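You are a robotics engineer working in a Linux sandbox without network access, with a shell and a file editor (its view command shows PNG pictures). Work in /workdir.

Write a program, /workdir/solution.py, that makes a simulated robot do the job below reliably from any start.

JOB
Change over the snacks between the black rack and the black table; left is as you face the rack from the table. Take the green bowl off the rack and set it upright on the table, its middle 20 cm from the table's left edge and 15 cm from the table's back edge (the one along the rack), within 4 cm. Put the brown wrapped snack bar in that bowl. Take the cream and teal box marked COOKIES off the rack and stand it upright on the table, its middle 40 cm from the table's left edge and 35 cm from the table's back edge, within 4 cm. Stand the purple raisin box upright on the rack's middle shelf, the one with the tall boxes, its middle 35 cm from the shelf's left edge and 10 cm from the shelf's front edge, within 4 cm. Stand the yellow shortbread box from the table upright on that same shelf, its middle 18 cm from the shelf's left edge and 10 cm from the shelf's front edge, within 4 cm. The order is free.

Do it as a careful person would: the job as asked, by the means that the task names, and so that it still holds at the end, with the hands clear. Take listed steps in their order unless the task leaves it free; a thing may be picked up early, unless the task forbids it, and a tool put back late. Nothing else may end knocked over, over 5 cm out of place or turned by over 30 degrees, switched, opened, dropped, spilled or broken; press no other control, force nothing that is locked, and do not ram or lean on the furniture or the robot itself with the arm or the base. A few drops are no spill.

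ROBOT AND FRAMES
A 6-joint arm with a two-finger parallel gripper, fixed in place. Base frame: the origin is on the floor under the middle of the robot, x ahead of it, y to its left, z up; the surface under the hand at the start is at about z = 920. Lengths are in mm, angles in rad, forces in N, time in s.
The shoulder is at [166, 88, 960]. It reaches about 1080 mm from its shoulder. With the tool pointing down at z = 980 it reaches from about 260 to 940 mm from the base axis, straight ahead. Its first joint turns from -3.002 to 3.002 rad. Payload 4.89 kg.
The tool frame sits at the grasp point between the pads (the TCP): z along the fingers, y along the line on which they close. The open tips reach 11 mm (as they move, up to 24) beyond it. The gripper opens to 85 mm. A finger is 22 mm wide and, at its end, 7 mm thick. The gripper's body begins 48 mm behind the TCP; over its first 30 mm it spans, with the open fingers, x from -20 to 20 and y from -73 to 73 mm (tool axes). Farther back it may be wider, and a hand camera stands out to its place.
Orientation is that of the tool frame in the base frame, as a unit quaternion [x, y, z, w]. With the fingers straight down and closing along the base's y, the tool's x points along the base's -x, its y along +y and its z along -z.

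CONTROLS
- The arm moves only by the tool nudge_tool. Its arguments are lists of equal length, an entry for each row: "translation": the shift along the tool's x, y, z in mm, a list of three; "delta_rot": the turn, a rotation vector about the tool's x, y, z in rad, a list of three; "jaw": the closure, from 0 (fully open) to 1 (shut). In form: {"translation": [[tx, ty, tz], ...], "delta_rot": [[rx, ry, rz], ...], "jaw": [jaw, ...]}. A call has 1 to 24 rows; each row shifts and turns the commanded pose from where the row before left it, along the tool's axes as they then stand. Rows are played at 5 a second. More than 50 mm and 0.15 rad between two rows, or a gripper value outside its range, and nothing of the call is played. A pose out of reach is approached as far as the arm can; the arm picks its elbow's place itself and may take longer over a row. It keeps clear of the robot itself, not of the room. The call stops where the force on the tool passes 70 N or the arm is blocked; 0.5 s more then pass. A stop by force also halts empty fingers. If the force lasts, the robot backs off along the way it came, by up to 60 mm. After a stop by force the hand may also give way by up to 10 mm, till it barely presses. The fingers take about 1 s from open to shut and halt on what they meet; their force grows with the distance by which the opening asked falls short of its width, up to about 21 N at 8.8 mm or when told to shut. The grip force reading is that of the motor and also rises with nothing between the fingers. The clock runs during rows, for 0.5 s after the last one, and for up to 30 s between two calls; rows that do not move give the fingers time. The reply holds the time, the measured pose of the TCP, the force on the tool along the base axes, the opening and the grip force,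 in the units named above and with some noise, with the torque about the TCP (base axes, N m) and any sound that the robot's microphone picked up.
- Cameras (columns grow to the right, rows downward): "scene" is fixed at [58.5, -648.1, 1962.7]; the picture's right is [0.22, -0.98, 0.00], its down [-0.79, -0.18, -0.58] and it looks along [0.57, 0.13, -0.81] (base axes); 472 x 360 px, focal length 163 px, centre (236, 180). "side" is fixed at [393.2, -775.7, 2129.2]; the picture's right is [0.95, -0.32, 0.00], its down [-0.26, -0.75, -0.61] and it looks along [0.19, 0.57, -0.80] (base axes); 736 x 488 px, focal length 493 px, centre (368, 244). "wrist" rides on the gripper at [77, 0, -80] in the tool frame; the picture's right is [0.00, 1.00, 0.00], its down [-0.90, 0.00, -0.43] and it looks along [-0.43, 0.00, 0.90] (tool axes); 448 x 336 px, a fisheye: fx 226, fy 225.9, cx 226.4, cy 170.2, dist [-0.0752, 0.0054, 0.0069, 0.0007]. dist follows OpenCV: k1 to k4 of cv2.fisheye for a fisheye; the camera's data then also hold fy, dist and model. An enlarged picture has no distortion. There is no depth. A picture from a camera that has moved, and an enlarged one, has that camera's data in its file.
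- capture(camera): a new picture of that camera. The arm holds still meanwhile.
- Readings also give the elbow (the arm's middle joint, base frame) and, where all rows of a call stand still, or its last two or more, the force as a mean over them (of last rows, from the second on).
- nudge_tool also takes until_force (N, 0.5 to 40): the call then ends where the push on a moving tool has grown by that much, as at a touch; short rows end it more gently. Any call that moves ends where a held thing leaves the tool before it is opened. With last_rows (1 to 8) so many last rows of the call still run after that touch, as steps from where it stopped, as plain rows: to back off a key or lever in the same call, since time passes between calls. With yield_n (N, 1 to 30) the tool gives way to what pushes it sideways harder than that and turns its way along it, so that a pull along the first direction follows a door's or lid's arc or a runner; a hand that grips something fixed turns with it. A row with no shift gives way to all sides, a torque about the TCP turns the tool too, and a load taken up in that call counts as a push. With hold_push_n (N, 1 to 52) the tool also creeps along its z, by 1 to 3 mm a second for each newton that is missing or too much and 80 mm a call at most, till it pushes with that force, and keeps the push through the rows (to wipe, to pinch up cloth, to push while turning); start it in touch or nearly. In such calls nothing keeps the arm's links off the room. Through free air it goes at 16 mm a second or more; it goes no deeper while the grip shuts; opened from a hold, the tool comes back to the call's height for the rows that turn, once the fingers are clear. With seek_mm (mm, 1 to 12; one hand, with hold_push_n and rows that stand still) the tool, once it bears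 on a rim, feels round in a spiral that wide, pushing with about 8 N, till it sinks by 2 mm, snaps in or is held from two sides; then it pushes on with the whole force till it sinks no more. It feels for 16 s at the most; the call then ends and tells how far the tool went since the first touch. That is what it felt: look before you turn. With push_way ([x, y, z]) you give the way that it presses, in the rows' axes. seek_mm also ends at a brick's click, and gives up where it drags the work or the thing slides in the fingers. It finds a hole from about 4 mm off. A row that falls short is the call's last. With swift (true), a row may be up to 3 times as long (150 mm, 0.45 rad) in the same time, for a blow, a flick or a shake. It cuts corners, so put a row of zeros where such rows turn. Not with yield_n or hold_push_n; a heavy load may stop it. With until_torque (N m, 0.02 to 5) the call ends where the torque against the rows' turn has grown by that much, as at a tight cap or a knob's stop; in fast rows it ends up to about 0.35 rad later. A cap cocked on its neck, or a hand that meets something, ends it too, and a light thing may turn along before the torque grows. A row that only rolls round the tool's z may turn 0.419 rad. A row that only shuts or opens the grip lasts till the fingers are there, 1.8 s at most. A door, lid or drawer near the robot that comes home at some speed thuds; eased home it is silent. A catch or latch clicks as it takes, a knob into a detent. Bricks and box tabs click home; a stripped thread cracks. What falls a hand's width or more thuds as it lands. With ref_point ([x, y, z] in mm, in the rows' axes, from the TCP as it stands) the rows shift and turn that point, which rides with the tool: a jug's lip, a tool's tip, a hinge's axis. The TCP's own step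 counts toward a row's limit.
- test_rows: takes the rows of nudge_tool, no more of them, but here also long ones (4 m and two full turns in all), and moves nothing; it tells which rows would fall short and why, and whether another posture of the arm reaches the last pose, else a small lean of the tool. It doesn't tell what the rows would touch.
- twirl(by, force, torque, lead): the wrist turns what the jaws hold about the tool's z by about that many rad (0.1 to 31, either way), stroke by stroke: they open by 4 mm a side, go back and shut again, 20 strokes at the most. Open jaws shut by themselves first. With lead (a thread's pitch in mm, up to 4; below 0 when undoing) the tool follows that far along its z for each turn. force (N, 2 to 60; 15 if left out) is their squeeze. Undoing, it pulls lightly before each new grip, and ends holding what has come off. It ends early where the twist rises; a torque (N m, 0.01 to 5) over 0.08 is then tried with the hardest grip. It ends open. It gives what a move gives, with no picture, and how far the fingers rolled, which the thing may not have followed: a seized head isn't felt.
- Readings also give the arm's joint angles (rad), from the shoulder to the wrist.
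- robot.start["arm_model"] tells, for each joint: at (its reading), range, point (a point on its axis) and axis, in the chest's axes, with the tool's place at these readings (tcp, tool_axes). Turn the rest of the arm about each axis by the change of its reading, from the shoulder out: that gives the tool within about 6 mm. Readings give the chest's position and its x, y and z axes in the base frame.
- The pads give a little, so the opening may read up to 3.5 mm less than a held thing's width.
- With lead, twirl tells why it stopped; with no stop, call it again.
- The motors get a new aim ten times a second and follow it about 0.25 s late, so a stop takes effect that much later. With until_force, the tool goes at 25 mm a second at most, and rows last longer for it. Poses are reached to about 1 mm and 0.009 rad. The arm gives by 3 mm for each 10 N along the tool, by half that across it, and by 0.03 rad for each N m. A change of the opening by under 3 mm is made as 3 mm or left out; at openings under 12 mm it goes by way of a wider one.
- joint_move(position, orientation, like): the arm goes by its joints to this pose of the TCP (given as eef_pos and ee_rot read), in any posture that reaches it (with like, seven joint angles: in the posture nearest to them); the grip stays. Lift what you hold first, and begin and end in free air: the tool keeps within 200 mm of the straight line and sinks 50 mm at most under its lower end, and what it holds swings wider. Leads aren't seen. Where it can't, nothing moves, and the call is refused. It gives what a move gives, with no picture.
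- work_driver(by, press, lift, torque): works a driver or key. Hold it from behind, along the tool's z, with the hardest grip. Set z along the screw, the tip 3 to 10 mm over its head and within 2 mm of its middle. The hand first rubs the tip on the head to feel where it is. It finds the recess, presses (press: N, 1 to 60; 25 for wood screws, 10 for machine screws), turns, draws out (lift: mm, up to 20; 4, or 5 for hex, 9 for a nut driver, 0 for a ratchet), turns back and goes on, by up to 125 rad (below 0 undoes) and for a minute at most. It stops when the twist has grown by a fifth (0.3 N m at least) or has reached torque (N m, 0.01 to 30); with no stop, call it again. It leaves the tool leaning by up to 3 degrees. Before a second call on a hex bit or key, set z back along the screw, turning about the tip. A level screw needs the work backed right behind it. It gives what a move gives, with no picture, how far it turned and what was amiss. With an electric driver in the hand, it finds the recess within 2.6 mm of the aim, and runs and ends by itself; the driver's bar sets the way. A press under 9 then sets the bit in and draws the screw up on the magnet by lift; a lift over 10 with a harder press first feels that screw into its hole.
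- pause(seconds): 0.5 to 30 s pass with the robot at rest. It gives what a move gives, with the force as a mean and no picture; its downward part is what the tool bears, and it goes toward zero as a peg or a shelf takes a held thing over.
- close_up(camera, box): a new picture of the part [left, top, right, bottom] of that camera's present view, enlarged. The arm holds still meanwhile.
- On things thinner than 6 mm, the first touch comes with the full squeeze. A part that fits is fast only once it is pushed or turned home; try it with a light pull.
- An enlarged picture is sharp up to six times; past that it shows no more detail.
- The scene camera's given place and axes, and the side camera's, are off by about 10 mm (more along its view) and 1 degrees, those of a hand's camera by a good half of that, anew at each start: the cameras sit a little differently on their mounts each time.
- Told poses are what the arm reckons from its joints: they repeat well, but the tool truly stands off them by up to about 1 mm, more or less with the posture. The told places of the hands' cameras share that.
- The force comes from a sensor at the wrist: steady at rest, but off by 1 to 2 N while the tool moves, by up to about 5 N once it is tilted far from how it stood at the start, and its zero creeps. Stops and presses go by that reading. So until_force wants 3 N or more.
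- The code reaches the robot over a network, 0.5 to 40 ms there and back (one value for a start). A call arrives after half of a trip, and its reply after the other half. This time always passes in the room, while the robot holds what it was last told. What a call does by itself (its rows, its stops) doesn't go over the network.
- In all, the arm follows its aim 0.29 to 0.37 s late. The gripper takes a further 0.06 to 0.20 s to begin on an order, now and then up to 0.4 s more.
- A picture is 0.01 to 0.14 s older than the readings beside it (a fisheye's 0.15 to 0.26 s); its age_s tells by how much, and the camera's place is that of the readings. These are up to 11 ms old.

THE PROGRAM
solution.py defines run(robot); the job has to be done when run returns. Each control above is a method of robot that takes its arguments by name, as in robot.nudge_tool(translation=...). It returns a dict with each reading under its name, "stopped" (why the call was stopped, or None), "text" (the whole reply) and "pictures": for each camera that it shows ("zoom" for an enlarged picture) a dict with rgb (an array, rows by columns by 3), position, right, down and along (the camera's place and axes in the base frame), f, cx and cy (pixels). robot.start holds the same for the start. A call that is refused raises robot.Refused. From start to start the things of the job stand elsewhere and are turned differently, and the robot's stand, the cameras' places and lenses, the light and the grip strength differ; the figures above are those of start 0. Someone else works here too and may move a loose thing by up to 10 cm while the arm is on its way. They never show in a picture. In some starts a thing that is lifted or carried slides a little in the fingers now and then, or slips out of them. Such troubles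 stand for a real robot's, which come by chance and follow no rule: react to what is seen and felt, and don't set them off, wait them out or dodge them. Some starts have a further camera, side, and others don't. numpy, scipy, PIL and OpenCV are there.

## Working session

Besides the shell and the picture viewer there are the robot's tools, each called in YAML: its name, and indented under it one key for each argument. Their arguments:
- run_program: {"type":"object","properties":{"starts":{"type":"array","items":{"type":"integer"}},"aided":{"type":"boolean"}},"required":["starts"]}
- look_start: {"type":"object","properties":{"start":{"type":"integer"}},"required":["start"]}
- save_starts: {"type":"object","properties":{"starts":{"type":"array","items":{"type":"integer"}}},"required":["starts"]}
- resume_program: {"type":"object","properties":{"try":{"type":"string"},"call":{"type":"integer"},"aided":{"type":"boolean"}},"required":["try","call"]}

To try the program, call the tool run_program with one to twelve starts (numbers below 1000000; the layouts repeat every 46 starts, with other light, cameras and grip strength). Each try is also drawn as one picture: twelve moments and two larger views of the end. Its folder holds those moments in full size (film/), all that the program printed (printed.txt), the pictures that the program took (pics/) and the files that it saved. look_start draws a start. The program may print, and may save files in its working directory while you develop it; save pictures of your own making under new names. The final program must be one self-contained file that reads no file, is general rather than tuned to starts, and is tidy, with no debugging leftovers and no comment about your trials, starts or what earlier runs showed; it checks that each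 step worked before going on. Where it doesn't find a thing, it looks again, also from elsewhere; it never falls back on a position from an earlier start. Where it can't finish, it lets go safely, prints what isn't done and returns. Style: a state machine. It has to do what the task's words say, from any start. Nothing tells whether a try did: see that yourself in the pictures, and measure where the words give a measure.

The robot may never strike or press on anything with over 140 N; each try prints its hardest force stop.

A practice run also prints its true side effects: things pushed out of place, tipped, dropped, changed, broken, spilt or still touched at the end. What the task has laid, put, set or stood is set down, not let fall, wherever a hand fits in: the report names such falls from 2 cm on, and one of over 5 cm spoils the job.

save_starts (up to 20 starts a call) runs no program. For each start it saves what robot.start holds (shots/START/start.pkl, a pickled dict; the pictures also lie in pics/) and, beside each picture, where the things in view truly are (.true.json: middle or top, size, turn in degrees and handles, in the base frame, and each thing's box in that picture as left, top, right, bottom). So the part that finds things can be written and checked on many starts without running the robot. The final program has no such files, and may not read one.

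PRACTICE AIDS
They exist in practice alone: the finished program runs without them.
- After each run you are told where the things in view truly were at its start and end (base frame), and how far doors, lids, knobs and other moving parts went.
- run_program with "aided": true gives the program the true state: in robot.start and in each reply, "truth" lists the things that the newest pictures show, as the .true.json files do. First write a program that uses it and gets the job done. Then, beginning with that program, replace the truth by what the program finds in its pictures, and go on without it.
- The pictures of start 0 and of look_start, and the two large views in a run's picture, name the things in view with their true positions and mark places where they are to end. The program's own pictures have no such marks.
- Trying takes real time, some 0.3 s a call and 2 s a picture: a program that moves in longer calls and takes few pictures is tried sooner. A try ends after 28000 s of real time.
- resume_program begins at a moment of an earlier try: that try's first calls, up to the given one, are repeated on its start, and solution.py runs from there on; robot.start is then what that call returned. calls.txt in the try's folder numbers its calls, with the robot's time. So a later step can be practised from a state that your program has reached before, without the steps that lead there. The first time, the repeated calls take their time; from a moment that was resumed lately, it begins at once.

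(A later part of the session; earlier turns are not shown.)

```bash
cd /workdir && ls && wc -l src/*.py && cat src/00_head.py src/10_arm.py
```

```text
__pycache__
c1.py
cal0.py
camlib.py
cols.npy
d1.py
dev_tail.py
dev_truth_eyes.py
dx0_0.npy
dx0_1.npy
e1.py
e2.py
e3.py
ex_base.py
exp_base.py
f1.py
f2.py
f3.py
f4.py
f5.py
g1.py
hv.py
k1.py
kin0.py
lay.py
m1.py
m2.py
m3.py
mk_aided.sh
mont.py
mounts.pkl
o1.py
o1.txt
o2.txt
offl.py
p1.py
p2.py
p3.py
pics
r1.py
r2.py
r3.py
room0.py
runs
sc.py
shots
showlog.py
sl.py
solution.py
src
start0
t1.py
t2.pkl
t2.py
t2s.py
t3.py
t4.py
t5.py
tab.py
tab2.py
v
   24 src/00_head.py
  277 src/10_arm.py
  117 src/15_room.py
  208 src/20_motion.py
  268 src/30_plan.py
  135 src/40_eyes.py
   83 src/42_fit.py
   88 src/44_find.py
  223 src/50_job.py
 1423 total
"""Changes over the snacks between the rack and the table.

The hand camera finds the furniture and the things, a model of the arm plans every grip and path,
and a state machine (class Job) carries the steps out and checks each of them.

Lengths are in mm and angles in rad. Once the furniture is found, everything is reckoned in the room
frame: its origin is on the floor under the table's back left corner, x runs to the right along the
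back edge, y towards the rack and z up.
"""
from collections import Counter
from functools import cached_property
from itertools import combinations

import cv2
import numpy as np
from scipy.ndimage import maximum_filter1d, uniform_filter1d
from scipy.optimize import least_squares
from scipy.sparse.csgraph import dijkstra
from scipy.spatial import ConvexHull
from scipy.spatial.distance import cdist
from scipy.spatial.transform import Rotation

FAR_ENOUGH = 60.0
JOINT_LEVERS = np.array([700.0, 650, 500, 300, 260, 110])


# ----------------------------------------------------------------------------
# Small geometry
# ----------------------------------------------------------------------------
UP = np.array([0.0, 0.0, 1.0])
rad = np.radians


def vec(*values):
    return np.array(values, float)


def unit(v):
    return v / (np.linalg.norm(v, axis=-1, keepdims=True) + 1e-12)


def wrap(angle, period=2 * np.pi):
    return (angle + period / 2) % period - period / 2


def heading(angle):
    angle = np.asarray(angle, float)
    return np.stack([np.cos(angle), np.sin(angle), 0 * angle], -1)


def rotation(rotvec):
    return Rotation.from_rotvec(rotvec).as_matrix()


def rotvec(matrix):
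    return Rotation.from_matrix(matrix).as_rotvec()


def about_z(angle):
    return rotation(np.multiply.outer(angle, UP))


def grid(*axes):
    """Every combination of the given values, one array for each axis."""
    return [a.ravel() for a in np.meshgrid(*[np.asarray(a, float) for a in axes], indexing="ij")]


def aim(azimuth, dip, roll):
    """Tool axes for fingers that point along an azimuth, dipped under the horizon.

    The camera hangs under the hand at roll 0 and rides on top of it at roll pi.
    """
    azimuth, dip, roll = np.broadcast_arrays(azimuth, dip, roll)
    ahead = heading(azimuth)
    z = ahead * np.cos(dip)[..., None] - UP * np.sin(dip)[..., None]
    under = -ahead * np.sin(dip)[..., None] - UP * np.cos(dip)[..., None]
    x = under * np.cos(roll)[..., None] + np.cross(z, under) * np.sin(roll)[..., None]
    return np.stack([x, np.cross(z, x), z], -1)


class Pose:
    """A place p and axes R; both may be stacks of them."""

    def __init__(self, p, R=np.eye(3)):
        self.p, self.R = np.asarray(p, float), np.asarray(R, float)

    def __mul__(self, other):
        return Pose(self.p + (self.R @ other.p[..., None])[..., 0], self.R @ other.R)

    def __getitem__(self, index):
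        return Pose(self.p[index], self.R[index])

    def inverse(self):
        back = np.swapaxes(self.R, -1, -2)
        return Pose(-(back @ self.p[..., None])[..., 0], back)

    def apply(self, points):
        return points @ np.swapaxes(self.R, -1, -2) + self.p[..., None, :]

    def shifted(self, offset):
        return Pose(self.p + offset, self.R)

    def backed(self, distance):
        return Pose(self.p - self.R[..., 2] * np.asarray(distance, float)[..., None], self.R)

    def towards(self, other, share):
        share = np.asarray(share, float)[..., None]
        turn = rotation(share * rotvec(other.R @ self.R.T))
        return Pose(self.p + share * (other.p - self.p), turn @ self.R)

    @property
    def yaw(self):
        return np.arctan2(self.R[..., 1, 0], self.R[..., 0, 0])

    @property
    def tilt(self):
        return np.arccos(np.clip(self.R[..., 2, 2], -1, 1))


class Block:
    """A box that the robot keeps out of."""

    def __init__(self, pose, size):
        self.pose, self.half = pose, np.asarray(size, float) / 2

    @staticmethod
    def spanning(*ranges):
        ranges = np.array(ranges, float)
        return Block(Pose(ranges.mean(1)), ranges[:, 1] - ranges[:, 0])

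    def beyond(self, local):
        return np.abs(local) - self.half

    def distance(self, points):
        out = self.beyond((points - self.pose.p) @ self.pose.R)
        deepest = np.maximum(np.maximum(out[..., 0], out[..., 1]), out[..., 2])
        np.maximum(out, 0, out=out)
        return np.sqrt(np.einsum("...i,...i", out, out)) + np.minimum(deepest, 0)

    def crosses(self, eye, points):
        """True for the points that the block hides from an eye."""
        start, way = (eye - self.pose.p) @ self.pose.R, (points - eye) @ self.pose.R + 1e-9
        one, other = (-self.half - start) / way, (self.half - start) / way
        enter, leave = np.minimum(one, other).max(-1), np.maximum(one, other).min(-1)
        return (enter < leave) & (enter > 0) & (enter < 1 - 4 / np.linalg.norm(way, axis=-1))


class Drum(Block):
    """An upright cylinder that the robot keeps out of."""

    def beyond(self, local):
        out = np.abs(local) - self.half
        out[..., 0], out[..., 1] = np.hypot(local[..., 0], local[..., 1]) - self.half[0], -1e3
        return out


# ----------------------------------------------------------------------------
# The arm: kinematics, and its shape as balls (x, y, z, radius)
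# ----------------------------------------------------------------------------
UPPER_ARM, FOREARM, SIDE_STEP, WRIST_LINK, HAND_LENGTH = 425.0, 392.0, 134.0, 100.0, 242.0
FULL_OPENING = 85.0
FOLDED = vec(0, -0.7, 1.65, 1.05, np.pi / 2, 0)
CAMERA_ON_HAND = Pose([77, 0, -80], np.array([[0, 1, 0], [-0.902, 0, -0.431], [-0.431, 0, 0.902]]).T)


def tip_reach(opening):
    """How far the finger tips stand beyond the TCP."""
    return np.interp(opening, [0, 20, 40, 60, 85], [24.5, 24.5, 23, 19.5, 11])


def hand_balls(opening):
    """The gripper with its camera in the tool frame."""
    tip, half = tip_reach(opening), opening / 2
    elbow = np.interp(opening, [0, 40, 85], [55, 59, 65])
    balls = [(0, 0, -112, 40), (0, 0, -132, 40), (0, 0, -158, 42), (0, 0, -185, 41), (0, 0, -212, 41),
             (-43, 0, -94, 20), (-43, 0, -112, 20), (82, 0, -100, 22), (55, 0, -112, 12), (0, 0, -86, 30)]
    for side in (-1, 1):
        balls += [(x, side * y, -58, 10) for x in (-10, 10) for y in (6, 18)]
        balls += [(x, side * (half + 4), tip - 4, 4) for x in (-7, 7)]
        balls += [(x, side * (half + 7), tip - z, 7) for x in (-4, 4) for z in (14, 26)]
        balls += [(0, side * (half + 12), tip - 44, 14), (0, side * (half + 19), tip - 54, 14),
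                  (0, side * (half + 19 + elbow) / 2, (tip - 54 - 88) / 2, 14), (0, side * elbow, -88, 14),
                  (0, side * 34, -76, 19)]
    return np.array(balls, float)


class Arm:
    def __init__(self, start):
        model = start["arm_model"]
        self.low, self.high = np.delete(np.array(model["range"], float), 2, axis=0).T
        self.pivot_on_base = vec(*start["chest position"]) + model["point"][0]
        self.stand_in(Pose(np.zeros(3)))

    def stand_in(self, base):
        """From now on work in the frame in which the robot's base has this pose."""
        self.base = base
        self.pivot = base.apply(self.pivot_on_base[None])[0]
        self.own_blocks = [Block(base * Pose([-62, -178, 1120]), [62, 62, 660]),
                           Block(base * Pose([-55, -172, 1530]), [160, 160, 170]),
                           Block(base * Pose([20, -50, 500]), [300, 360, 620])]

    def links(self, q):
        q = np.atleast_2d(q)
        out, left = heading(q[:, 0] + self.base.yaw), heading(q[:, 0] + self.base.yaw + np.pi / 2)

        def leaning(angle):
            return out * np.sin(angle)[:, None] + UP * np.cos(angle)[:, None]

        elbow = self.pivot + UPPER_ARM * leaning(q[:, 1])
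        wrist = elbow + FOREARM * leaning(q[:, 1] + q[:, 2])
        pitch = q[:, 1] + q[:, 2] - q[:, 3]
        link = leaning(pitch + np.pi / 2)
        z = -leaning(pitch) * np.sin(q[:, 4:5]) + left * np.cos(q[:, 4:5])
        x = -link * np.cos(q[:, 5:]) - np.cross(z, link) * np.sin(q[:, 5:])
        tcp = wrist + SIDE_STEP * left + WRIST_LINK * link + HAND_LENGTH * z
        return left, elbow, wrist, link, Pose(tcp, np.stack([x, np.cross(z, x), z], -1))

    def forward(self, q):
        tool = self.links(q)[-1]
        return tool if np.ndim(q) == 2 else tool[0]

    def inverse(self, tool):
        """Joint angles for a stack of tool poses; rows of NaN where there are none."""
        p, R = np.reshape(tool.p, (-1, 3)), np.reshape(tool.R, (-1, 3, 3))
        x, z = R[..., 0], R[..., 2]
        centre = p - HAND_LENGTH * z - self.pivot
        with np.errstate(invalid="ignore", divide="ignore"):
            turn = np.arctan2(centre[:, 1], centre[:, 0]) - np.arcsin(SIDE_STEP / np.hypot(*centre.T[:2]))
            out, left = heading(turn), heading(turn + np.pi / 2)
            q5 = np.arccos(np.clip((z * left).sum(1), -1, 1))
            pitch = np.arctan2(-(z * out).sum(1), -z[:, 2])
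            link = out * np.cos(pitch)[:, None] - UP * np.sin(pitch)[:, None]
            wrist = centre - WRIST_LINK * link
            far, high = (wrist * out).sum(1), wrist[:, 2]
            q3 = np.arccos((far ** 2 + high ** 2 - UPPER_ARM ** 2 - FOREARM ** 2) / (2 * UPPER_ARM * FOREARM))
            q2 = np.arctan2(far, high) - np.arctan2(FOREARM * np.sin(q3), UPPER_ARM + FOREARM * np.cos(q3))
            middle = (self.low[3] + self.high[3]) / 2
            q4 = wrap(q2 + q3 - pitch - middle) + middle
            q6 = np.arctan2(-(x * np.cross(z, link)).sum(1), -(x * link).sum(1))
            q = np.stack([wrap(turn - self.base.yaw), q2, q3, q4, q5, q6], 1)
            q[~self.within_range(q)] = np.nan
        return q

    def within_range(self, q):
        """True where the joints are off their stops and the arm is off its singular postures."""
        inside = ((q > self.low + 0.04) & (q < self.high - 0.04)).all(1)
        wrist_out = (UPPER_ARM * np.sin(q[:, 1]) + FOREARM * np.sin(q[:, 1] + q[:, 2])
                     + WRIST_LINK * np.cos(q[:, 1] + q[:, 2] - q[:, 3]))
        return inside & (q[:, 2] > 0.14) & (np.abs(np.sin(q[:, 4])) > 0.25) & (wrist_out > 90)

    def clearance(self, q, opening, blocks, load=None, load_blocks=None):
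        """The least gap between the robot (with the points of a load) and the blocks or itself."""
        q = np.atleast_2d(q)
        gaps = np.full(len(q), -np.inf)
        valid = np.flatnonzero(np.isfinite(q).all(1))
        for first in range(0, len(valid), 400):
            part = valid[first:first + 400]
            gaps[part] = self._clearance(q[part], opening, blocks, load, load_blocks)
        return gaps

    def _clearance(self, q, opening, blocks, load, load_blocks):
        left, elbow, wrist, link, tool = self.links(q)
        shoulder = np.broadcast_to(self.pivot, elbow.shape)
        centre = tool.p - HAND_LENGTH * tool.R[..., 2]
        rods = [(shoulder + 138 * left, elbow + 138 * left, 48, 9), (elbow + 10 * left, elbow + 155 * left, 62, 4),
                (elbow + 7 * left, wrist + 7 * left, 43, 11), (wrist - 22 * left, wrist + 100 * left, 43, 5),
                (centre - 123 * link, centre - 30 * link, 43, 4), (centre - 26 * tool.R[..., 2], centre, 43, 2)]
        centres = [a[:, None] + np.linspace(0, 1, n)[:, None] * (b - a)[:, None] for a, b, _, n in rods]
        radii = [np.full(n, float(radius)) for _, _, radius, n in rods]
        hand = hand_balls(opening)
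        outer, outer_radii = tool.apply(hand[:, :3]), hand[:, 3]
        points, sizes = np.concatenate(centres + [outer], 1), np.concatenate(radii + [outer_radii])
        gap = least_gap(points, sizes, blocks + self.own_blocks)
        if load is not None:
            carried = tool.apply(load)
            gap = np.minimum(gap, least_gap(carried, 0, (blocks if load_blocks is None else load_blocks)))
            outer, outer_radii = np.concatenate([outer, carried], 1), np.concatenate([outer_radii, 0 * load[:, 0]])
        own = [(shoulder - 160 * UP, shoulder, 70), (shoulder, shoulder + 150 * left, 65)] + [r[:3] for r in rods[:3]]
        for a, b, radius in own:
            gap = np.minimum(gap, (distance_to_rod(outer, a, b) - outer_radii).min(1) - radius)
        for a, b, radius in own[:3]:
            gap = np.minimum(gap, distance_to_rod(np.concatenate(centres[3:], 1), a, b).min(1) - 43 - radius + 10)
        return gap


def least_gap(points, radii, blocks):
    """For each row of balls, the least gap to any block; gaps are told up to FAR_ENOUGH."""
    gap = np.full(len(points), FAR_ENOUGH)
    reach = np.max(radii) + FAR_ENOUGH
    low, high = points.min((0, 1)) - reach, points.max((0, 1)) + reach
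    for block in blocks:
        extent = np.abs(block.pose.R) @ block.half
        if (block.pose.p + extent > low).all() and (block.pose.p - extent < high).all():
            gap = np.minimum(gap, (block.distance(points) - radii).min(1))
    return gap


def distance_to_rod(points, a, b):
    along, offset = (b - a)[:, None], points - a[:, None]
    share = np.clip((offset * along).sum(-1) / (along * along).sum(-1), 0, 1)
    return np.linalg.norm(offset - share[..., None] * along, axis=-1)
```

```bash
cd /workdir && cat src/15_room.py src/20_motion.py
```

```text
# ----------------------------------------------------------------------------
# The furniture, in the room frame, and the things of the job
# ----------------------------------------------------------------------------
TABLE_Z, TABLE_LENGTH, TABLE_DEPTH = 920.0, 1475.0, 829.0
SHELF_Z, SHELF_LEFT, SHELF_FRONT = 1265.0, -81.0, 39.0
POSTS, POST_Y = (-72.0, 778.0), 45.0

TABLE = Block.spanning((0, TABLE_LENGTH), (-TABLE_DEPTH, 0), (0, TABLE_Z))
SHELF = Block.spanning((-90, 795), (34, 650), (1224, SHELF_Z))
RACK = [Block.spanning((-90, 795), (34, 650), (0, 957)), Block.spanning((-90, 795), (34, 650), (1538, 2300)),
        Block.spanning((300, 795), (10, 100), (1578, 1700))]
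RACK += [Drum(Pose([x, POST_Y, 1150]), [42, 42, 2300]) for x in POSTS]
# Where the stock on the shelf and the gear on the table are kept.
STOCK = [Block.spanning((632, 700), (45, 245), (SHELF_Z, 1430)), Block.spanning((-20, 400), (465, 650), (SHELF_Z, 1490)),
         Block.spanning((400, 795), (350, 650), (SHELF_Z, 1490)), Block.spanning((0, 120), (-670, -390), (900, 955)),
         Block.spanning((790, TABLE_LENGTH), (-TABLE_DEPTH, -400), (TABLE_Z, 1000))]
FURNITURE = [TABLE, SHELF] + RACK + STOCK
# Where a thing that has not been seen yet may stand.
UNSEEN_ON_TABLE = Block.spanning((40, 760), (-560, 0), (TABLE_Z, TABLE_Z + 140))
UNSEEN_ON_SHELF = Block.spanning((60, 640), (30, 470), (SHELF_Z, SHELF_Z + 140))


class Thing:
    """A loose thing. Its axes: x along its length, y through its thickness, z up when it stands upright.

    Its hues are the logarithms of red over green and blue over green; pale tells how much white belongs to it.
    """
    attitudes, pad_give = [np.eye(3)], 0.3

    def __init__(self, name, size, hues, pale, home_z, goal):
        self.name, self.size, self.hues, self.pale = name, vec(*size), np.array(hues), pale
        self.home_z, self.goal, self.width, self.pose = home_z, goal and vec(*goal), size[1], None

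    def block(self, pose=None):
        return Block(pose or self.pose, self.size)

    def corners(self):
        return np.stack(grid(*np.outer(self.size, [-0.5, 0.5])), 1)

    def outline(self):
        """Points on the edges, in the thing's own frame."""
        points = np.stack(grid(*[np.linspace(-0.5, 0.5, int(side / 28) + 2) for side in self.size]), 1)
        return points[(np.abs(points) > 0.49).sum(1) >= 2] * self.size

    def foot_z(self, pose=None):
        return (pose or self.pose).apply(self.outline())[..., 2].min(-1)

    @property
    def on_shelf(self):
        return (self.home_z if self.pose is None else self.pose.p[2]) > SHELF_Z - 30

    @property
    def upright(self):
        return self.pose.tilt < 0.2

    def strayed(self, before):
        """How far the thing's outline now lies from where it lay in an earlier pose."""
        return np.abs(self.block(before).distance(self.pose.apply(self.outline()))).max()

    def standing_at(self, places, yaws):
        return Pose(places + UP * self.size[2] / 2, about_z(yaws))


class Box(Thing):
    attitudes = [np.eye(3), rotation([np.pi / 2, 0, 0]), rotation([0, np.pi / 2, 0])]
    grip_force, pad_give, open_to, run_up = 12.0, 2.2, FULL_OPENING, 75.0

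    @property
    def release_to(self):
        return self.width + 32


class Bar(Thing):
    grip_force, open_to, run_up, release_to = 10.0, 74.0, 70.0, 50.0

    def corners(self):
        """A pillow, widest at its seams."""
        return np.concatenate([super().corners() * [0.74, 0.7, 1], super().corners()[::2] * [1, 1, 0]])


class Bowl(Thing):
    PROFILE = np.array([(31, 0), (45, 9), (57, 23), (66, 38), (71, 49)], float)
    WALL_SLOPE = rad(62)
    grip_force, open_to, run_up, release_to = None, 38.0, 50.0, 34.0

    def __init__(self, *details):
        super().__init__(*details)
        self.width = 5.0

    def block(self, pose=None):
        return Drum(pose or self.pose, self.size)

    def strayed(self, before):
        return np.linalg.norm(self.pose.p - before.p)

    def rings(self, count, profile):
        ring = heading(np.linspace(0, 2 * np.pi, count, endpoint=False))
        return np.concatenate([ring * r + UP * (z - self.size[2] / 2) for r, z in profile])

    def corners(self):
        return self.rings(36, self.PROFILE)

    def outline(self):
        return self.rings(16, self.PROFILE[::2])


def job_things():
    """The things in the order in which they are best moved."""
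    green, teal, yellow, purple, brown = (-0.38, -0.21), (-0.8, 0), (0.16, -0.7), (0.4, 0.33), (0.24, -0.27)
    shelf_corner = vec(SHELF_LEFT, SHELF_FRONT, SHELF_Z)
    return [Bowl("green bowl", (142, 142, 49), [green], 0.25, SHELF_Z, (200, -150, TABLE_Z)),
            Box("cookie box", (162, 37, 124), [teal], 1.0, SHELF_Z, (400, -350, TABLE_Z)),
            Box("shortbread box", (150, 45, 75), [yellow], 0.4, TABLE_Z, tuple(shelf_corner + (180, 100, 0))),
            Box("raisin box", (98, 36, 135), [purple], 0.4, TABLE_Z, tuple(shelf_corner + (350, 100, 0))),
            Bar("snack bar", (125, 34, 21), [brown], 0.3, TABLE_Z, None)]


# ----------------------------------------------------------------------------
# Paths
# ----------------------------------------------------------------------------
class Trouble(Exception):
    """A step did not work out; the job looks again and goes on from what it sees."""


class Space:
    """What a move has to keep clear of, with the hand as it is for that move."""

    def __init__(self, arm, blocks, opening, load=None, load_blocks=None):
        self.arm, self.blocks, self.opening, self.load, self.load_blocks = arm, blocks, opening, load, load_blocks

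    def gaps(self, q):
        return self.arm.clearance(q, self.opening, self.blocks, self.load, self.load_blocks)

    def gaps_at(self, tools):
        return self.gaps(self.arm.inverse(tools))

    def straight(self, a, b):
        """Joint angles along the straight way between two tool poses, or None."""
        steps = max(np.linalg.norm(b.p - a.p) / 8, np.linalg.norm(rotvec(b.R @ a.R.T)) / 0.025)
        path = self.arm.inverse(a.towards(b, np.linspace(0, 1, int(steps) + 2)))
        return path if np.abs(np.diff(path, axis=0)).max() < 0.2 else None

    @staticmethod
    def by_joints(a, b):
        return np.linspace(a, b, int(np.abs((b - a) * JOINT_LEVERS).sum() / 14) + 2)

    def _passable(self, q, ends, margin):
        """True for postures that keep the margin, which shrinks near the route's ends to what there is."""
        wanted = np.full(len(q), margin)
        for end, gap in zip(*ends):
            wanted = np.minimum(wanted, gap - 2 + 0.04 * np.abs((q - end) * JOINT_LEVERS).sum(1))
        fine = self.arm.within_range(q) | (np.abs(q - ends[0][0]).max(1) < 0.3)
        if self.load is not None:
            fine &= (self.arm.forward(q).R[:, 2] @ self.arm.forward(ends[0]).R[:, 2].T).max(1) > np.cos(0.3)
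        fine[fine] = self.gaps(q[fine]) >= wanted[fine]
        return fine

    def _leg(self, a, b, ends, margin):
        """A clear way from a to b by the joints or in a straight line, or None."""
        for way in (lambda: self.by_joints(a, b), lambda: self.straight(self.arm.forward(a), self.arm.forward(b))):
            path = way()
            if path is not None and np.abs(path[[0, -1]] - [a, b]).max() < 0.05:
                if self._passable(path[::5], ends, margin).all() and self._passable(path, ends, margin).all():
                    return path
        return None

    def _stations(self, start, goal, count, rng):
        """Postures to pass through: round both ends, and between them."""
        a, b = self.arm.forward(start), self.arm.forward(goal)
        share = np.clip(rng.uniform(-0.4, 1.4, count), 0, 1)
        tools = a.towards(b, share)
        spread = rng.uniform(0.1, 1, (count, 1))
        offset = rng.normal([0, -110, 20], [150, 130, 110], (count, 3)) * spread
        turn = rng.normal(0, 1.1, count) * spread[:, 0] ** 1.5
        turn[::5] = rng.uniform(-np.pi, np.pi, len(turn[::5]))
        q = self.arm.inverse(Pose(tools.p + offset, about_z(turn) @ tools.R))
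        if self.load is None:
            blend = start + share[:, None] * (goal - start) + rng.normal(0, 0.45, (count, 6)) * spread
            folded = blend.copy()
            folded[:, 1:4] = FOLDED[1:4] + rng.normal(0, 0.3, (count, 3))
            q = np.concatenate([q, blend, folded[::2]])
        return rng.permutation(q[self.arm.within_range(q)])

    def _chain(self, nodes, ends, margin):
        """A chain of clear legs from the first node to the second by way of neighbours, or None."""
        cost = cdist(nodes * JOINT_LEVERS, nodes * JOINT_LEVERS)
        rank = cost.argsort(1).argsort(1)
        rank[:2] //= 4
        i, j = np.nonzero(np.triu(np.minimum(rank, rank.T) <= 12, 1))
        clear = self._passable((nodes[i] + nodes[j]) / 2, ends, margin)
        graph, checked = np.zeros_like(cost), set()
        graph[i[clear], j[clear]] = cost[i[clear], j[clear]]
        for _ in range(120):
            before = dijkstra(graph, directed=False, indices=1, return_predecessors=True)[1]
            if before[0] < 0:
                break
            chain = [0]
            while chain[-1] != 1:
                chain.append(before[chain[-1]])
            for i, j in zip(chain, chain[1:]):
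                if (i, j) not in checked and self._leg(nodes[i], nodes[j], ends, margin) is None:
                    graph[i, j] = graph[j, i] = 0
                    break
                checked.add((i, j))
            else:
                return nodes[chain]
        return None

    def route(self, start, goal, margin=24.0):
        """A short, clear path between two postures, or None."""
        ends = np.array([start, goal]), self.gaps(np.array([start, goal]))
        direct = self._leg(start, goal, ends, margin)
        if direct is not None:
            return direct
        rng = np.random.default_rng(1)
        for count, margin in ((150, margin), (500, margin * 0.75), (1000, margin * 0.5)):
            stations = self._stations(start, goal, count * 6, rng)[:count * 4]
            chain = self._chain(np.concatenate([ends[0], stations[self._passable(stations, ends, margin)][:count]]),
                                ends, margin)
            if chain is not None:
                return self._cut_short(chain, ends, margin)
        return None

    def _cut_short(self, chain, ends, margin):
        legs, at = [], 0
        while at < len(chain) - 1:
            for ahead in range(len(chain) - 1, at, -1):
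                leg = self._leg(chain[at], chain[ahead], ends, margin)
                if leg is not None:
                    legs.append(leg)
                    at = ahead
                    break
        return np.concatenate(legs)


class Driver:
    """Sends moves to the robot and keeps its last reading, in the arm's working frame."""

    def __init__(self, robot):
        self.robot, self.reading, self.arm, self.jaw = robot, robot.start, Arm(robot.start), 0.0

    @property
    def tool(self):
        return self.arm.base * Pose(self.reading["eef_pos"], Rotation.from_quat(self.reading["ee_rot"]).as_matrix())

    @property
    def joints(self):
        return np.delete(np.array(self.reading["joint angles"], float), 2)

    @property
    def opening(self):
        return self.reading["opening"]

    @property
    def grip(self):
        return self.reading["grasp_force"]

    @property
    def force(self):
        return self.arm.base.R @ self.reading["wrist_force"]

    def play(self, tools, jaws=None, **options):
        """Goes through up to 24 tool poses; tells why the call was stopped, if it was."""
        now = self.tool
        before = Pose(np.concatenate([[now.p], tools.p[:-1]]), np.concatenate([[now.R], tools.R[:-1]]))
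        steps = before.inverse() * tools
        jaws = np.full(len(tools.p), self.jaw) if jaws is None else np.asarray(jaws, float)
        self.reading = self.robot.nudge_tool(translation=steps.p.tolist(), delta_rot=rotvec(steps.R).tolist(),
                                             jaw=jaws.tolist(), **options)
        self.jaw = float(jaws[-1])
        return self.reading["stopped"]

    def hold_still(self, rows=3, jaws=None):
        rows = rows if jaws is None else len(jaws)
        self.play(self.tool.towards(self.tool, np.zeros(rows)), jaws)

    def set_opening(self, opening, rows=1):
        """Moves the fingers, gently if there are several rows for it."""
        jaw = float(np.clip(1 - opening / FULL_OPENING, 0, 1))
        ramp = np.linspace(np.clip(1 - self.opening / FULL_OPENING, 0, 1), jaw, rows + 1)[1:]
        self.hold_still(jaws=np.concatenate([ramp, [jaw, jaw]]))

    def squeeze(self, width, force):
        """Shuts the fingers on a thing step by step, so that it is held without being crushed."""
        if width < 12:
            return self.set_opening(0, rows=6)
        self.set_opening(width + 3, rows=int((self.opening - width) / 9) + 1)
        asked, rise = width + 3, 0.0
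        while asked > width - 13 and self.grip < force and self.grip + rise < 1.45 * force:
            asked, before = asked - 3.2, self.grip
            self.hold_still(jaws=[min(1 - asked / FULL_OPENING, 1)] * 3)
            rise = self.grip - before

    def line(self, tool, step, **options):
        """Goes straight to a tool pose, by about step mm a row."""
        start = self.tool
        rows = int(max(np.linalg.norm(tool.p - start.p), 250 * np.linalg.norm(rotvec(tool.R @ start.R.T))) / step) + 1
        for part in np.array_split(np.arange(1, rows + 1), (rows + 23) // 24):
            stopped = self.play(start.towards(tool, part / rows), **options)
            if stopped:
                return stopped
        return None

    def follow(self, path, pace):
        """Plays a path of postures with soft starts and ends; pace is a share of the top speed."""
        tools = self.arm.forward(path)
        shifts = np.linalg.norm(np.diff(tools.p, axis=0), axis=1)
        turns = np.linalg.norm(rotvec(tools.R[1:] @ np.swapaxes(tools.R[:-1], 1, 2)), axis=1)
        effort = np.maximum.reduce([shifts / 44, turns / 0.13, np.abs(np.diff(path, axis=0)).max(1) / 0.15])
        along = np.concatenate([[0], np.cumsum(effort / np.broadcast_to(pace, len(path))[1:] + 1e-9)])
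        calls = int(along[-1] / 20.5) + 1
        for call in range(calls):
            length = along[-1] / calls
            rows = int(np.ceil(length)) + 3
            speed = np.minimum(np.minimum(np.arange(1, rows + 1), np.arange(rows, 0, -1)) / 4, 1)
            marks = length * (call + np.cumsum(speed) / speed.sum())
            leg = self.arm.forward(np.stack([np.interp(marks, along, column) for column in path.T], 1))
            stopped = self.play(leg)
            if stopped:
                return stopped
            if np.linalg.norm(self.tool.p - leg.p[-1]) > 12:
                return "the arm fell short"
        return None
```

```bash
cd /workdir && cat src/30_plan.py
```

```text
# ----------------------------------------------------------------------------
# Grips, places and viewpoints
# ----------------------------------------------------------------------------
class Options:
    """Equally long stacks of candidates that are filtered and sorted together."""

    def __init__(self, **stacks):
        self.__dict__.update(stacks)

    def __getitem__(self, index):
        return Options(**{name: stack[index] for name, stack in vars(self).items()})

    def __len__(self):
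        return len(self.cost)

    def cheapest_first(self):
        return self[np.argsort(self.cost, kind="stable")[:np.isfinite(self.cost).sum()]]


def crowding(gap, least, ample):
    """A cost that grows as a gap shrinks from ample to least, and forbids less."""
    with np.errstate(invalid="ignore"):
        return np.where(gap >= least, 30 * np.clip((ample - gap) / (ample - least), 0, 1) ** 2, np.inf)


def hand_gap(tools, opening, block):
    balls = hand_balls(opening)
    return (block.distance(tools.apply(balls[:, :3])) - balls[:, 3]).min(-1)


def box_grips(thing):
    """Grips across the thickness of a box that stands on a narrow side.

    A grip is: tool (where the fingers close), way_in (their direction), hold (the thing in the tool
    frame once they have closed) and cost. A skewed grip turns the box as the fingers close.
    """
    pose = thing.pose
    lengthwise = np.cross(pose.R[:, 1], UP)
    if np.linalg.norm(lengthwise) < 0.9:
        return None
    length, height = np.abs(unit(lengthwise) @ pose.R) @ thing.size, np.abs(pose.R[2]) @ thing.size
    end, skew, dip, roll, inset, depth = grid(
        [0, np.pi], rad([0, -8, 8, -16, 16, -24, 24]), rad(np.r_[12:30:3, 30:76:5]), [0, np.pi],
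        [20, 30, 42, 56, length / 2], [12, 20, 32])
    azimuth = np.arctan2(lengthwise[1], lengthwise[0]) + end
    point = pose.p - heading(azimuth) * (length / 2 - inset)[:, None] + UP * (height / 2 - depth)[:, None]
    tool, square = Pose(point, aim(azimuth + skew, dip, roll)), Pose(point, aim(azimuth, dip, roll))
    lever = np.abs(length / 2 - inset - 5 * np.cos(dip))
    cost = 0.012 * lever ** 2 + 0.04 * np.degrees(skew) ** 2 + 8 * (depth < 15) + 2 * (roll > 0)
    cost += crowding(np.minimum(hand_gap(tool, FULL_OPENING, thing.block()), 99), 5, 10)
    cost[palm_gap(square, thing) < 5] = np.inf
    way_in = unit(tool.R[..., 2] * [1, 1, 0.25 if thing.on_shelf else 1])
    return Options(tool=tool, way_in=way_in, hold=square.inverse() * pose, cost=cost)


def palm_gap(tools, thing):
    """The gap between a gripped thing and the hand, fingers aside."""
    balls = hand_balls(thing.width)
    balls = balls[balls[:, 2] < -50]
    return (thing.block().distance(tools.apply(balls[:, :3])) - balls[:, 3]).min(-1)


def box_pinches(thing):
    """Slanted pinches low on an end of an upright box, for one that offers no square grip."""
    pose, (length, thickness, height) = thing.pose, thing.size
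    end, skew, dip, roll, level = grid([0, np.pi], rad(np.arange(-57.5, 58, 2.5)), rad(np.arange(5, 33, 2.5)),
                                       [0, np.pi], [0.36, 0.5, 0.68])
    azimuth, slant, side = pose.yaw + end, np.abs(skew), np.where(skew >= 0, 1, -1)[:, None]
    corner = pose.p - heading(azimuth) * length / 2 + heading(azimuth + np.pi / 2) * side * thickness / 2
    cover = np.clip((FULL_OPENING - 10 - thickness / np.cos(slant)) / np.maximum(np.tan(slant), 1e-3), 5, 30)
    across = np.minimum((thickness / np.cos(slant) + cover * np.tan(slant)) / 2, 39)
    way_in = heading(azimuth + skew)
    rise = UP * (height * (level - 0.5))[:, None]
    point = corner + way_in * (cover - 11)[:, None] - heading(azimuth + skew + np.pi / 2) * side * across[:, None]
    square = Pose(pose.p - heading(azimuth) * (length / 2 - 20 + 12 * slant[:, None]) + rise, aim(azimuth, dip, roll))
    cost = np.degrees(slant) + 0.15 * np.maximum(np.degrees(slant) - 42, 0) ** 2 + 12 * level
    return Options(tool=Pose(point + rise, aim(azimuth + skew, dip, roll)), way_in=way_in,
                   hold=square.inverse() * pose, cost=cost)


def bar_grips(bar):
    """Grips from above on the middle of the bar."""
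    if abs(bar.pose.R[2, 1]) > 0.5:
        return None
    end, skew, dip, slide = grid([0, np.pi], rad([0, -10, 10, -20, 20, -30, 30]),
                                 rad([45, 55, 65, 75, 90, 105, 115, 125]), [0, -15, 15, -28, 28])
    azimuth = bar.pose.yaw + end
    axes, square = aim(azimuth + skew, dip, 0), aim(azimuth, dip, 0)
    tips = bar.pose.p + bar.pose.R[:, 0] * slide[:, None] + UP * (11 * np.abs(np.cos(dip)) - 6)[:, None]
    point = tips - axes[..., 2] * tip_reach(bar.width)
    cost = 0.3 * np.abs(np.degrees(dip) - 90) + 0.05 * np.degrees(skew) ** 2 + 0.6 * np.abs(slide)
    return Options(tool=Pose(point, axes), way_in=axes[..., 2], hold=Pose(point, square).inverse() * bar.pose, cost=cost)


def bowl_grips(bowl):
    """Grips on the bowl's wall, one finger inside and one outside; the wall swings parallel to them."""
    if not bowl.upright:
        return None
    azimuth, dip, roll = grid(rad(np.arange(0, 360, 5)), rad(np.arange(28, 63, 3.4)), [np.pi / 2, -np.pi / 2])
    wall = bowl.pose.p - heading(azimuth) * 62 + UP * (36 - bowl.size[2] / 2)
    tool = Pose(wall, aim(azimuth, dip, roll)).backed(9 + 0 * dip)
    square = Pose(wall, aim(azimuth, Bowl.WALL_SLOPE, roll)).backed(9 + 0 * dip)
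    return Options(tool=tool, way_in=tool.R[..., 2], hold=square.inverse() * bowl.pose,
                   cost=0.03 * np.degrees(Bowl.WALL_SLOPE - dip) ** 2)


class Planner:
    def __init__(self, driver, things):
        self.driver, self.arm, self.things = driver, driver.arm, things
        self.bowl = things[0]

    def blocks(self, *but):
        """All that is in the room, but for the given things and blocks."""
        found = [block for block in FURNITURE if block not in but]
        for thing in self.things:
            if thing not in but:
                unseen = UNSEEN_ON_SHELF if thing.on_shelf else UNSEEN_ON_TABLE
                found.append(unseen if thing.pose is None else thing.block())
        return found

    def space(self, opening, *but):
        return Space(self.arm, self.blocks(*but), opening)

    def carrying(self, thing, hold, *load_may_touch):
        return Space(self.arm, self.blocks(thing), thing.width, hold.apply(thing.outline()),
                     self.blocks(thing, *load_may_touch))

    def grips(self, thing, pinch=False):
        """The grips that the arm can make, best first, each with a pose before it and one after it."""
        maker = box_pinches if pinch else {Bowl: bowl_grips, Bar: bar_grips, Box: box_grips}[type(thing)]
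        grips = maker(thing)
        if grips is None:
            return []
        grips = grips.cheapest_first()
        opening = thing.open_to
        grips.before = grips.tool.shifted(-grips.way_in * thing.run_up)
        grips.cost += crowding(self.space(opening, thing, TABLE).gaps_at(grips.tool), 5, 18)
        grips.cost[hand_gap(grips.tool, opening, TABLE) < 3] = np.inf
        grips.cost[Space(self.arm, [TABLE], opening).gaps_at(grips.tool.shifted(UP * 10)) < 12] = np.inf
        grips = grips.cheapest_first()
        grips.cost += crowding(self.space(opening).gaps_at(grips.before), 7, 20)
        grips.cost += self.strain(self.arm.inverse(grips.tool))
        return grips.cheapest_first()

    def strain(self, q):
        """A cost for postures with little room to move on."""
        to_stop = np.minimum(q - self.arm.low, self.arm.high - q)[:, [0, 3, 5]].min(1)
        cost = crowding(q[:, 2], 0.14, 0.5) + crowding(to_stop, 0.04, 0.15) + crowding(np.sin(q[:, 4]), 0.25, 0.4)
        return cost / 3

    def lift_off(self, thing, tool, hold, low=False):
        """The pose to which a gripped thing is first raised."""
        support = SHELF if thing.on_shelf else TABLE
        space = self.carrying(thing, hold, support, *([self.bowl] if isinstance(thing, Bar) else []))
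        rise, back = grid([10] if low else [10, 16, 24, 32] if thing.on_shelf else [25, 45], [0, 12, 25, 45])
        tools = Pose(tool.p + UP * rise[:, None] + unit((self.arm.pivot - tool.p) * [1, 1, 0]) * back[:, None],
                     np.tile(tool.R, (len(rise), 1, 1)))
        q = self.arm.inverse(tools)
        cost = crowding(space.gaps(q), 2, 22) + self.strain(q) - 0.5 * rise + 0.15 * back
        return tools[np.argmin(cost)] if np.isfinite(cost).any() else None

    def goal_poses(self, thing):
        """Poses in which the thing has reached its goal, and what each costs."""
        if isinstance(thing, Bar):
            yaw = rad(np.arange(0, 360, 15))
            places = self.bowl.pose.p + UP * 19 - heading(yaw) * 8
            return Pose(places, about_z(yaw) @ rotation([0, rad(20), 0])), 0 * yaw
        yaw, dx, dy = grid(rad(np.arange(0, 360, 10)), [0, -13, 13], [0, -13, 13])
        return thing.standing_at(thing.goal + np.stack([dx, dy, 0 * dx], 1), yaw), np.hypot(dx, dy) * 1.2

    def places(self, thing, hold, poses, cost, joints, low=False):
        """Of the poses for a held thing, those that the arm can set it down in and draw back from."""
        support = SHELF if poses.p[0, 2] > SHELF_Z else TABLE
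        touched = [self.bowl] if isinstance(thing, Bar) else []
        places = Options(pose=poses, tool=poses * hold.inverse(), cost=cost.copy())
        q = self.arm.inverse(places.tool)
        places.cost += self.strain(q) + 0.008 * np.linalg.norm((q - joints) * JOINT_LEVERS, axis=1)
        places = places.cheapest_first()
        opening = thing.release_to
        down = Space(self.arm, self.blocks(thing, *touched), opening, hold.apply(thing.outline()),
                     self.blocks(thing, support, *touched))
        places.cost += crowding(down.gaps_at(places.tool), 6, 24)
        places = places.cheapest_first()
        places.above = places.tool.shifted(UP * (10 if low else 24 if support is SHELF else 45))
        places.cost += crowding(self.carrying(thing, hold, support).gaps_at(places.above), 7, 20)
        way_out = places.tool.R[..., 2] * [1, 1, 0.3 if support is SHELF and not isinstance(thing, Bowl) else 1]
        places.after = places.tool.shifted(-unit(way_out) * 70)
        places.cost += crowding(self.space(opening, thing).gaps_at(places.after), 7, 20)
        return places.cheapest_first()

    def carry_route(self, thing, hold, start, place, low=False):
        space = self.carrying(thing, hold, *([SHELF] if low else []))
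        return space.route(start, self.arm.inverse(place.above)[0], 12 if low else 22)

    def transfer(self, thing, poses, cost, pinch=False):
        """The best way to take the thing to one of the poses, or None."""
        grips = self.grips(thing, pinch)
        if not len(grips):
            return None
        kinds = np.c_[grips.tool.R[:, 2], np.sign(grips.hold.R[:, 2, 0]) * isinstance(thing, Box)]
        for detail in (kinds, np.c_[kinds, np.round(grips.hold.p / 25)]):
            firsts = np.sort(np.unique(np.round(detail, 2), axis=0, return_index=True)[1])
            for _, grip, place in self.pairs(thing, grips[firsts[:150]], poses, cost, pinch):
                raised = self.lift_off(thing, grip.tool, grip.hold, pinch)
                if raised is None:
                    continue
                if self.carry_route(thing, grip.hold, self.arm.inverse(raised)[0], place, pinch) is None:
                    continue
                path = self.space(thing.open_to).route(self.driver.joints, self.arm.inverse(grip.before)[0])
                if path is not None:
                    return Options(grip=grip, path=path, poses=poses, pose_cost=cost, low=pinch, place=place)
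        return None

    def pairs(self, thing, grips, poses, cost, low, count=3):
        """The few best pairs of a grip and a place, by the sum of their costs."""
        pairs = []
        for i in range(len(grips)):
            grip = grips[i]
            if len(pairs) == count and grip.cost + cost.min() + 6 > pairs[-1][0]:
                break
            places = self.places(thing, grip.hold, poses, cost, self.arm.inverse(grip.tool)[0], low)
            if len(places):
                pairs = sorted(pairs + [(grip.cost + places.cost[0], grip, places[0])], key=lambda p: p[0])[:count]
        return pairs

    def parking_poses(self, thing):
        """Upright poses on the thing's own surface from which it is easy to take it on."""
        if thing.on_shelf:
            x, y, turn = grid(np.arange(300, 520, 35), [135, 160], rad(np.arange(0, 360, 10)))
            z = SHELF_Z
        else:
            x, y, turn = grid(np.arange(200, 620, 80), np.arange(-600, -140, 90), rad(np.arange(0, 360, 20)))
            z = TABLE_Z
        poses = thing.standing_at(np.stack([x, y, 0 * x + z], 1), turn)
        offset = poses.p - self.arm.pivot
        bearing = np.arctan2(offset[:, 1], offset[:, 0])
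        facing = wrap(turn - (rad(72) if thing.on_shelf else bearing), np.pi)
        cost = 0.03 * np.degrees(facing) ** 2 + 0.1 * np.abs(np.hypot(offset[:, 0], offset[:, 1]) - 650)
        cost += 0.03 * np.linalg.norm(poses.p - thing.pose.p, axis=1)
        for other in self.things:
            if other is not thing and other.goal is not None and other.goal[2] == z and not thing.on_shelf:
                cost[np.linalg.norm((poses.p - other.goal)[:, :2], axis=1) < 190] = np.inf
        keep = np.argsort(cost)[:250]
        return poses[keep], cost[keep]

    def viewpoints(self, target, distance, space, hidden, least, taken):
        """Postures, best first, from which the hand camera sees a point freely and unlike in the views taken."""
        azimuth, dip, roll, scale, aside = grid(rad(np.arange(-150, 180, 15)), rad(np.arange(0, 116, 11.5)),
                                                rad([0, 80, -80, 165, -165]), [0.8, 1, 1.25, 1.55], [-0.3, -0.1])
        axes = aim(azimuth, dip, roll)
        sight = unit(axes @ CAMERA_ON_HAND.R[:, 2] + (axes @ CAMERA_ON_HAND.R[:, 1]) * aside[:, None])
        eye = target - sight * (distance * scale)[:, None]
        q = self.arm.inverse(Pose(eye - axes @ CAMERA_ON_HAND.p, axes))
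        cost = (self.strain(q) + 50 * np.abs(np.log(scale)) + 0.7 * np.degrees(np.arccos(-sight[:, 2]))
                + 0.015 * np.linalg.norm((q - self.driver.joints) * JOINT_LEVERS, axis=1))
        for view in taken:
            camera = self.arm.base * view.camera
            cost += 40 * np.clip(1 - np.linalg.norm(eye - camera.p, axis=1) / (0.45 * distance), 0, 1)
            cost += 12 * np.clip(axes[..., 1] @ camera.R[:, 0], 0, 1)
        views = Options(q=q, eye=eye, cost=cost).cheapest_first()
        ray = views.eye[:, None] + np.linspace(0, 0.8, 16)[:, None] * (target - views.eye)[:, None]
        unseen = [thing for thing in self.things if thing.pose is None]
        views.cost += crowding(least_gap(ray, 0, self.blocks(*hidden, *unseen)), 15, 50)
        views = views.cheapest_first()[:2500]
        views.cost += crowding(space.gaps(views.q), least, FAR_ENOUGH) / 2
        return views.cheapest_first()
```

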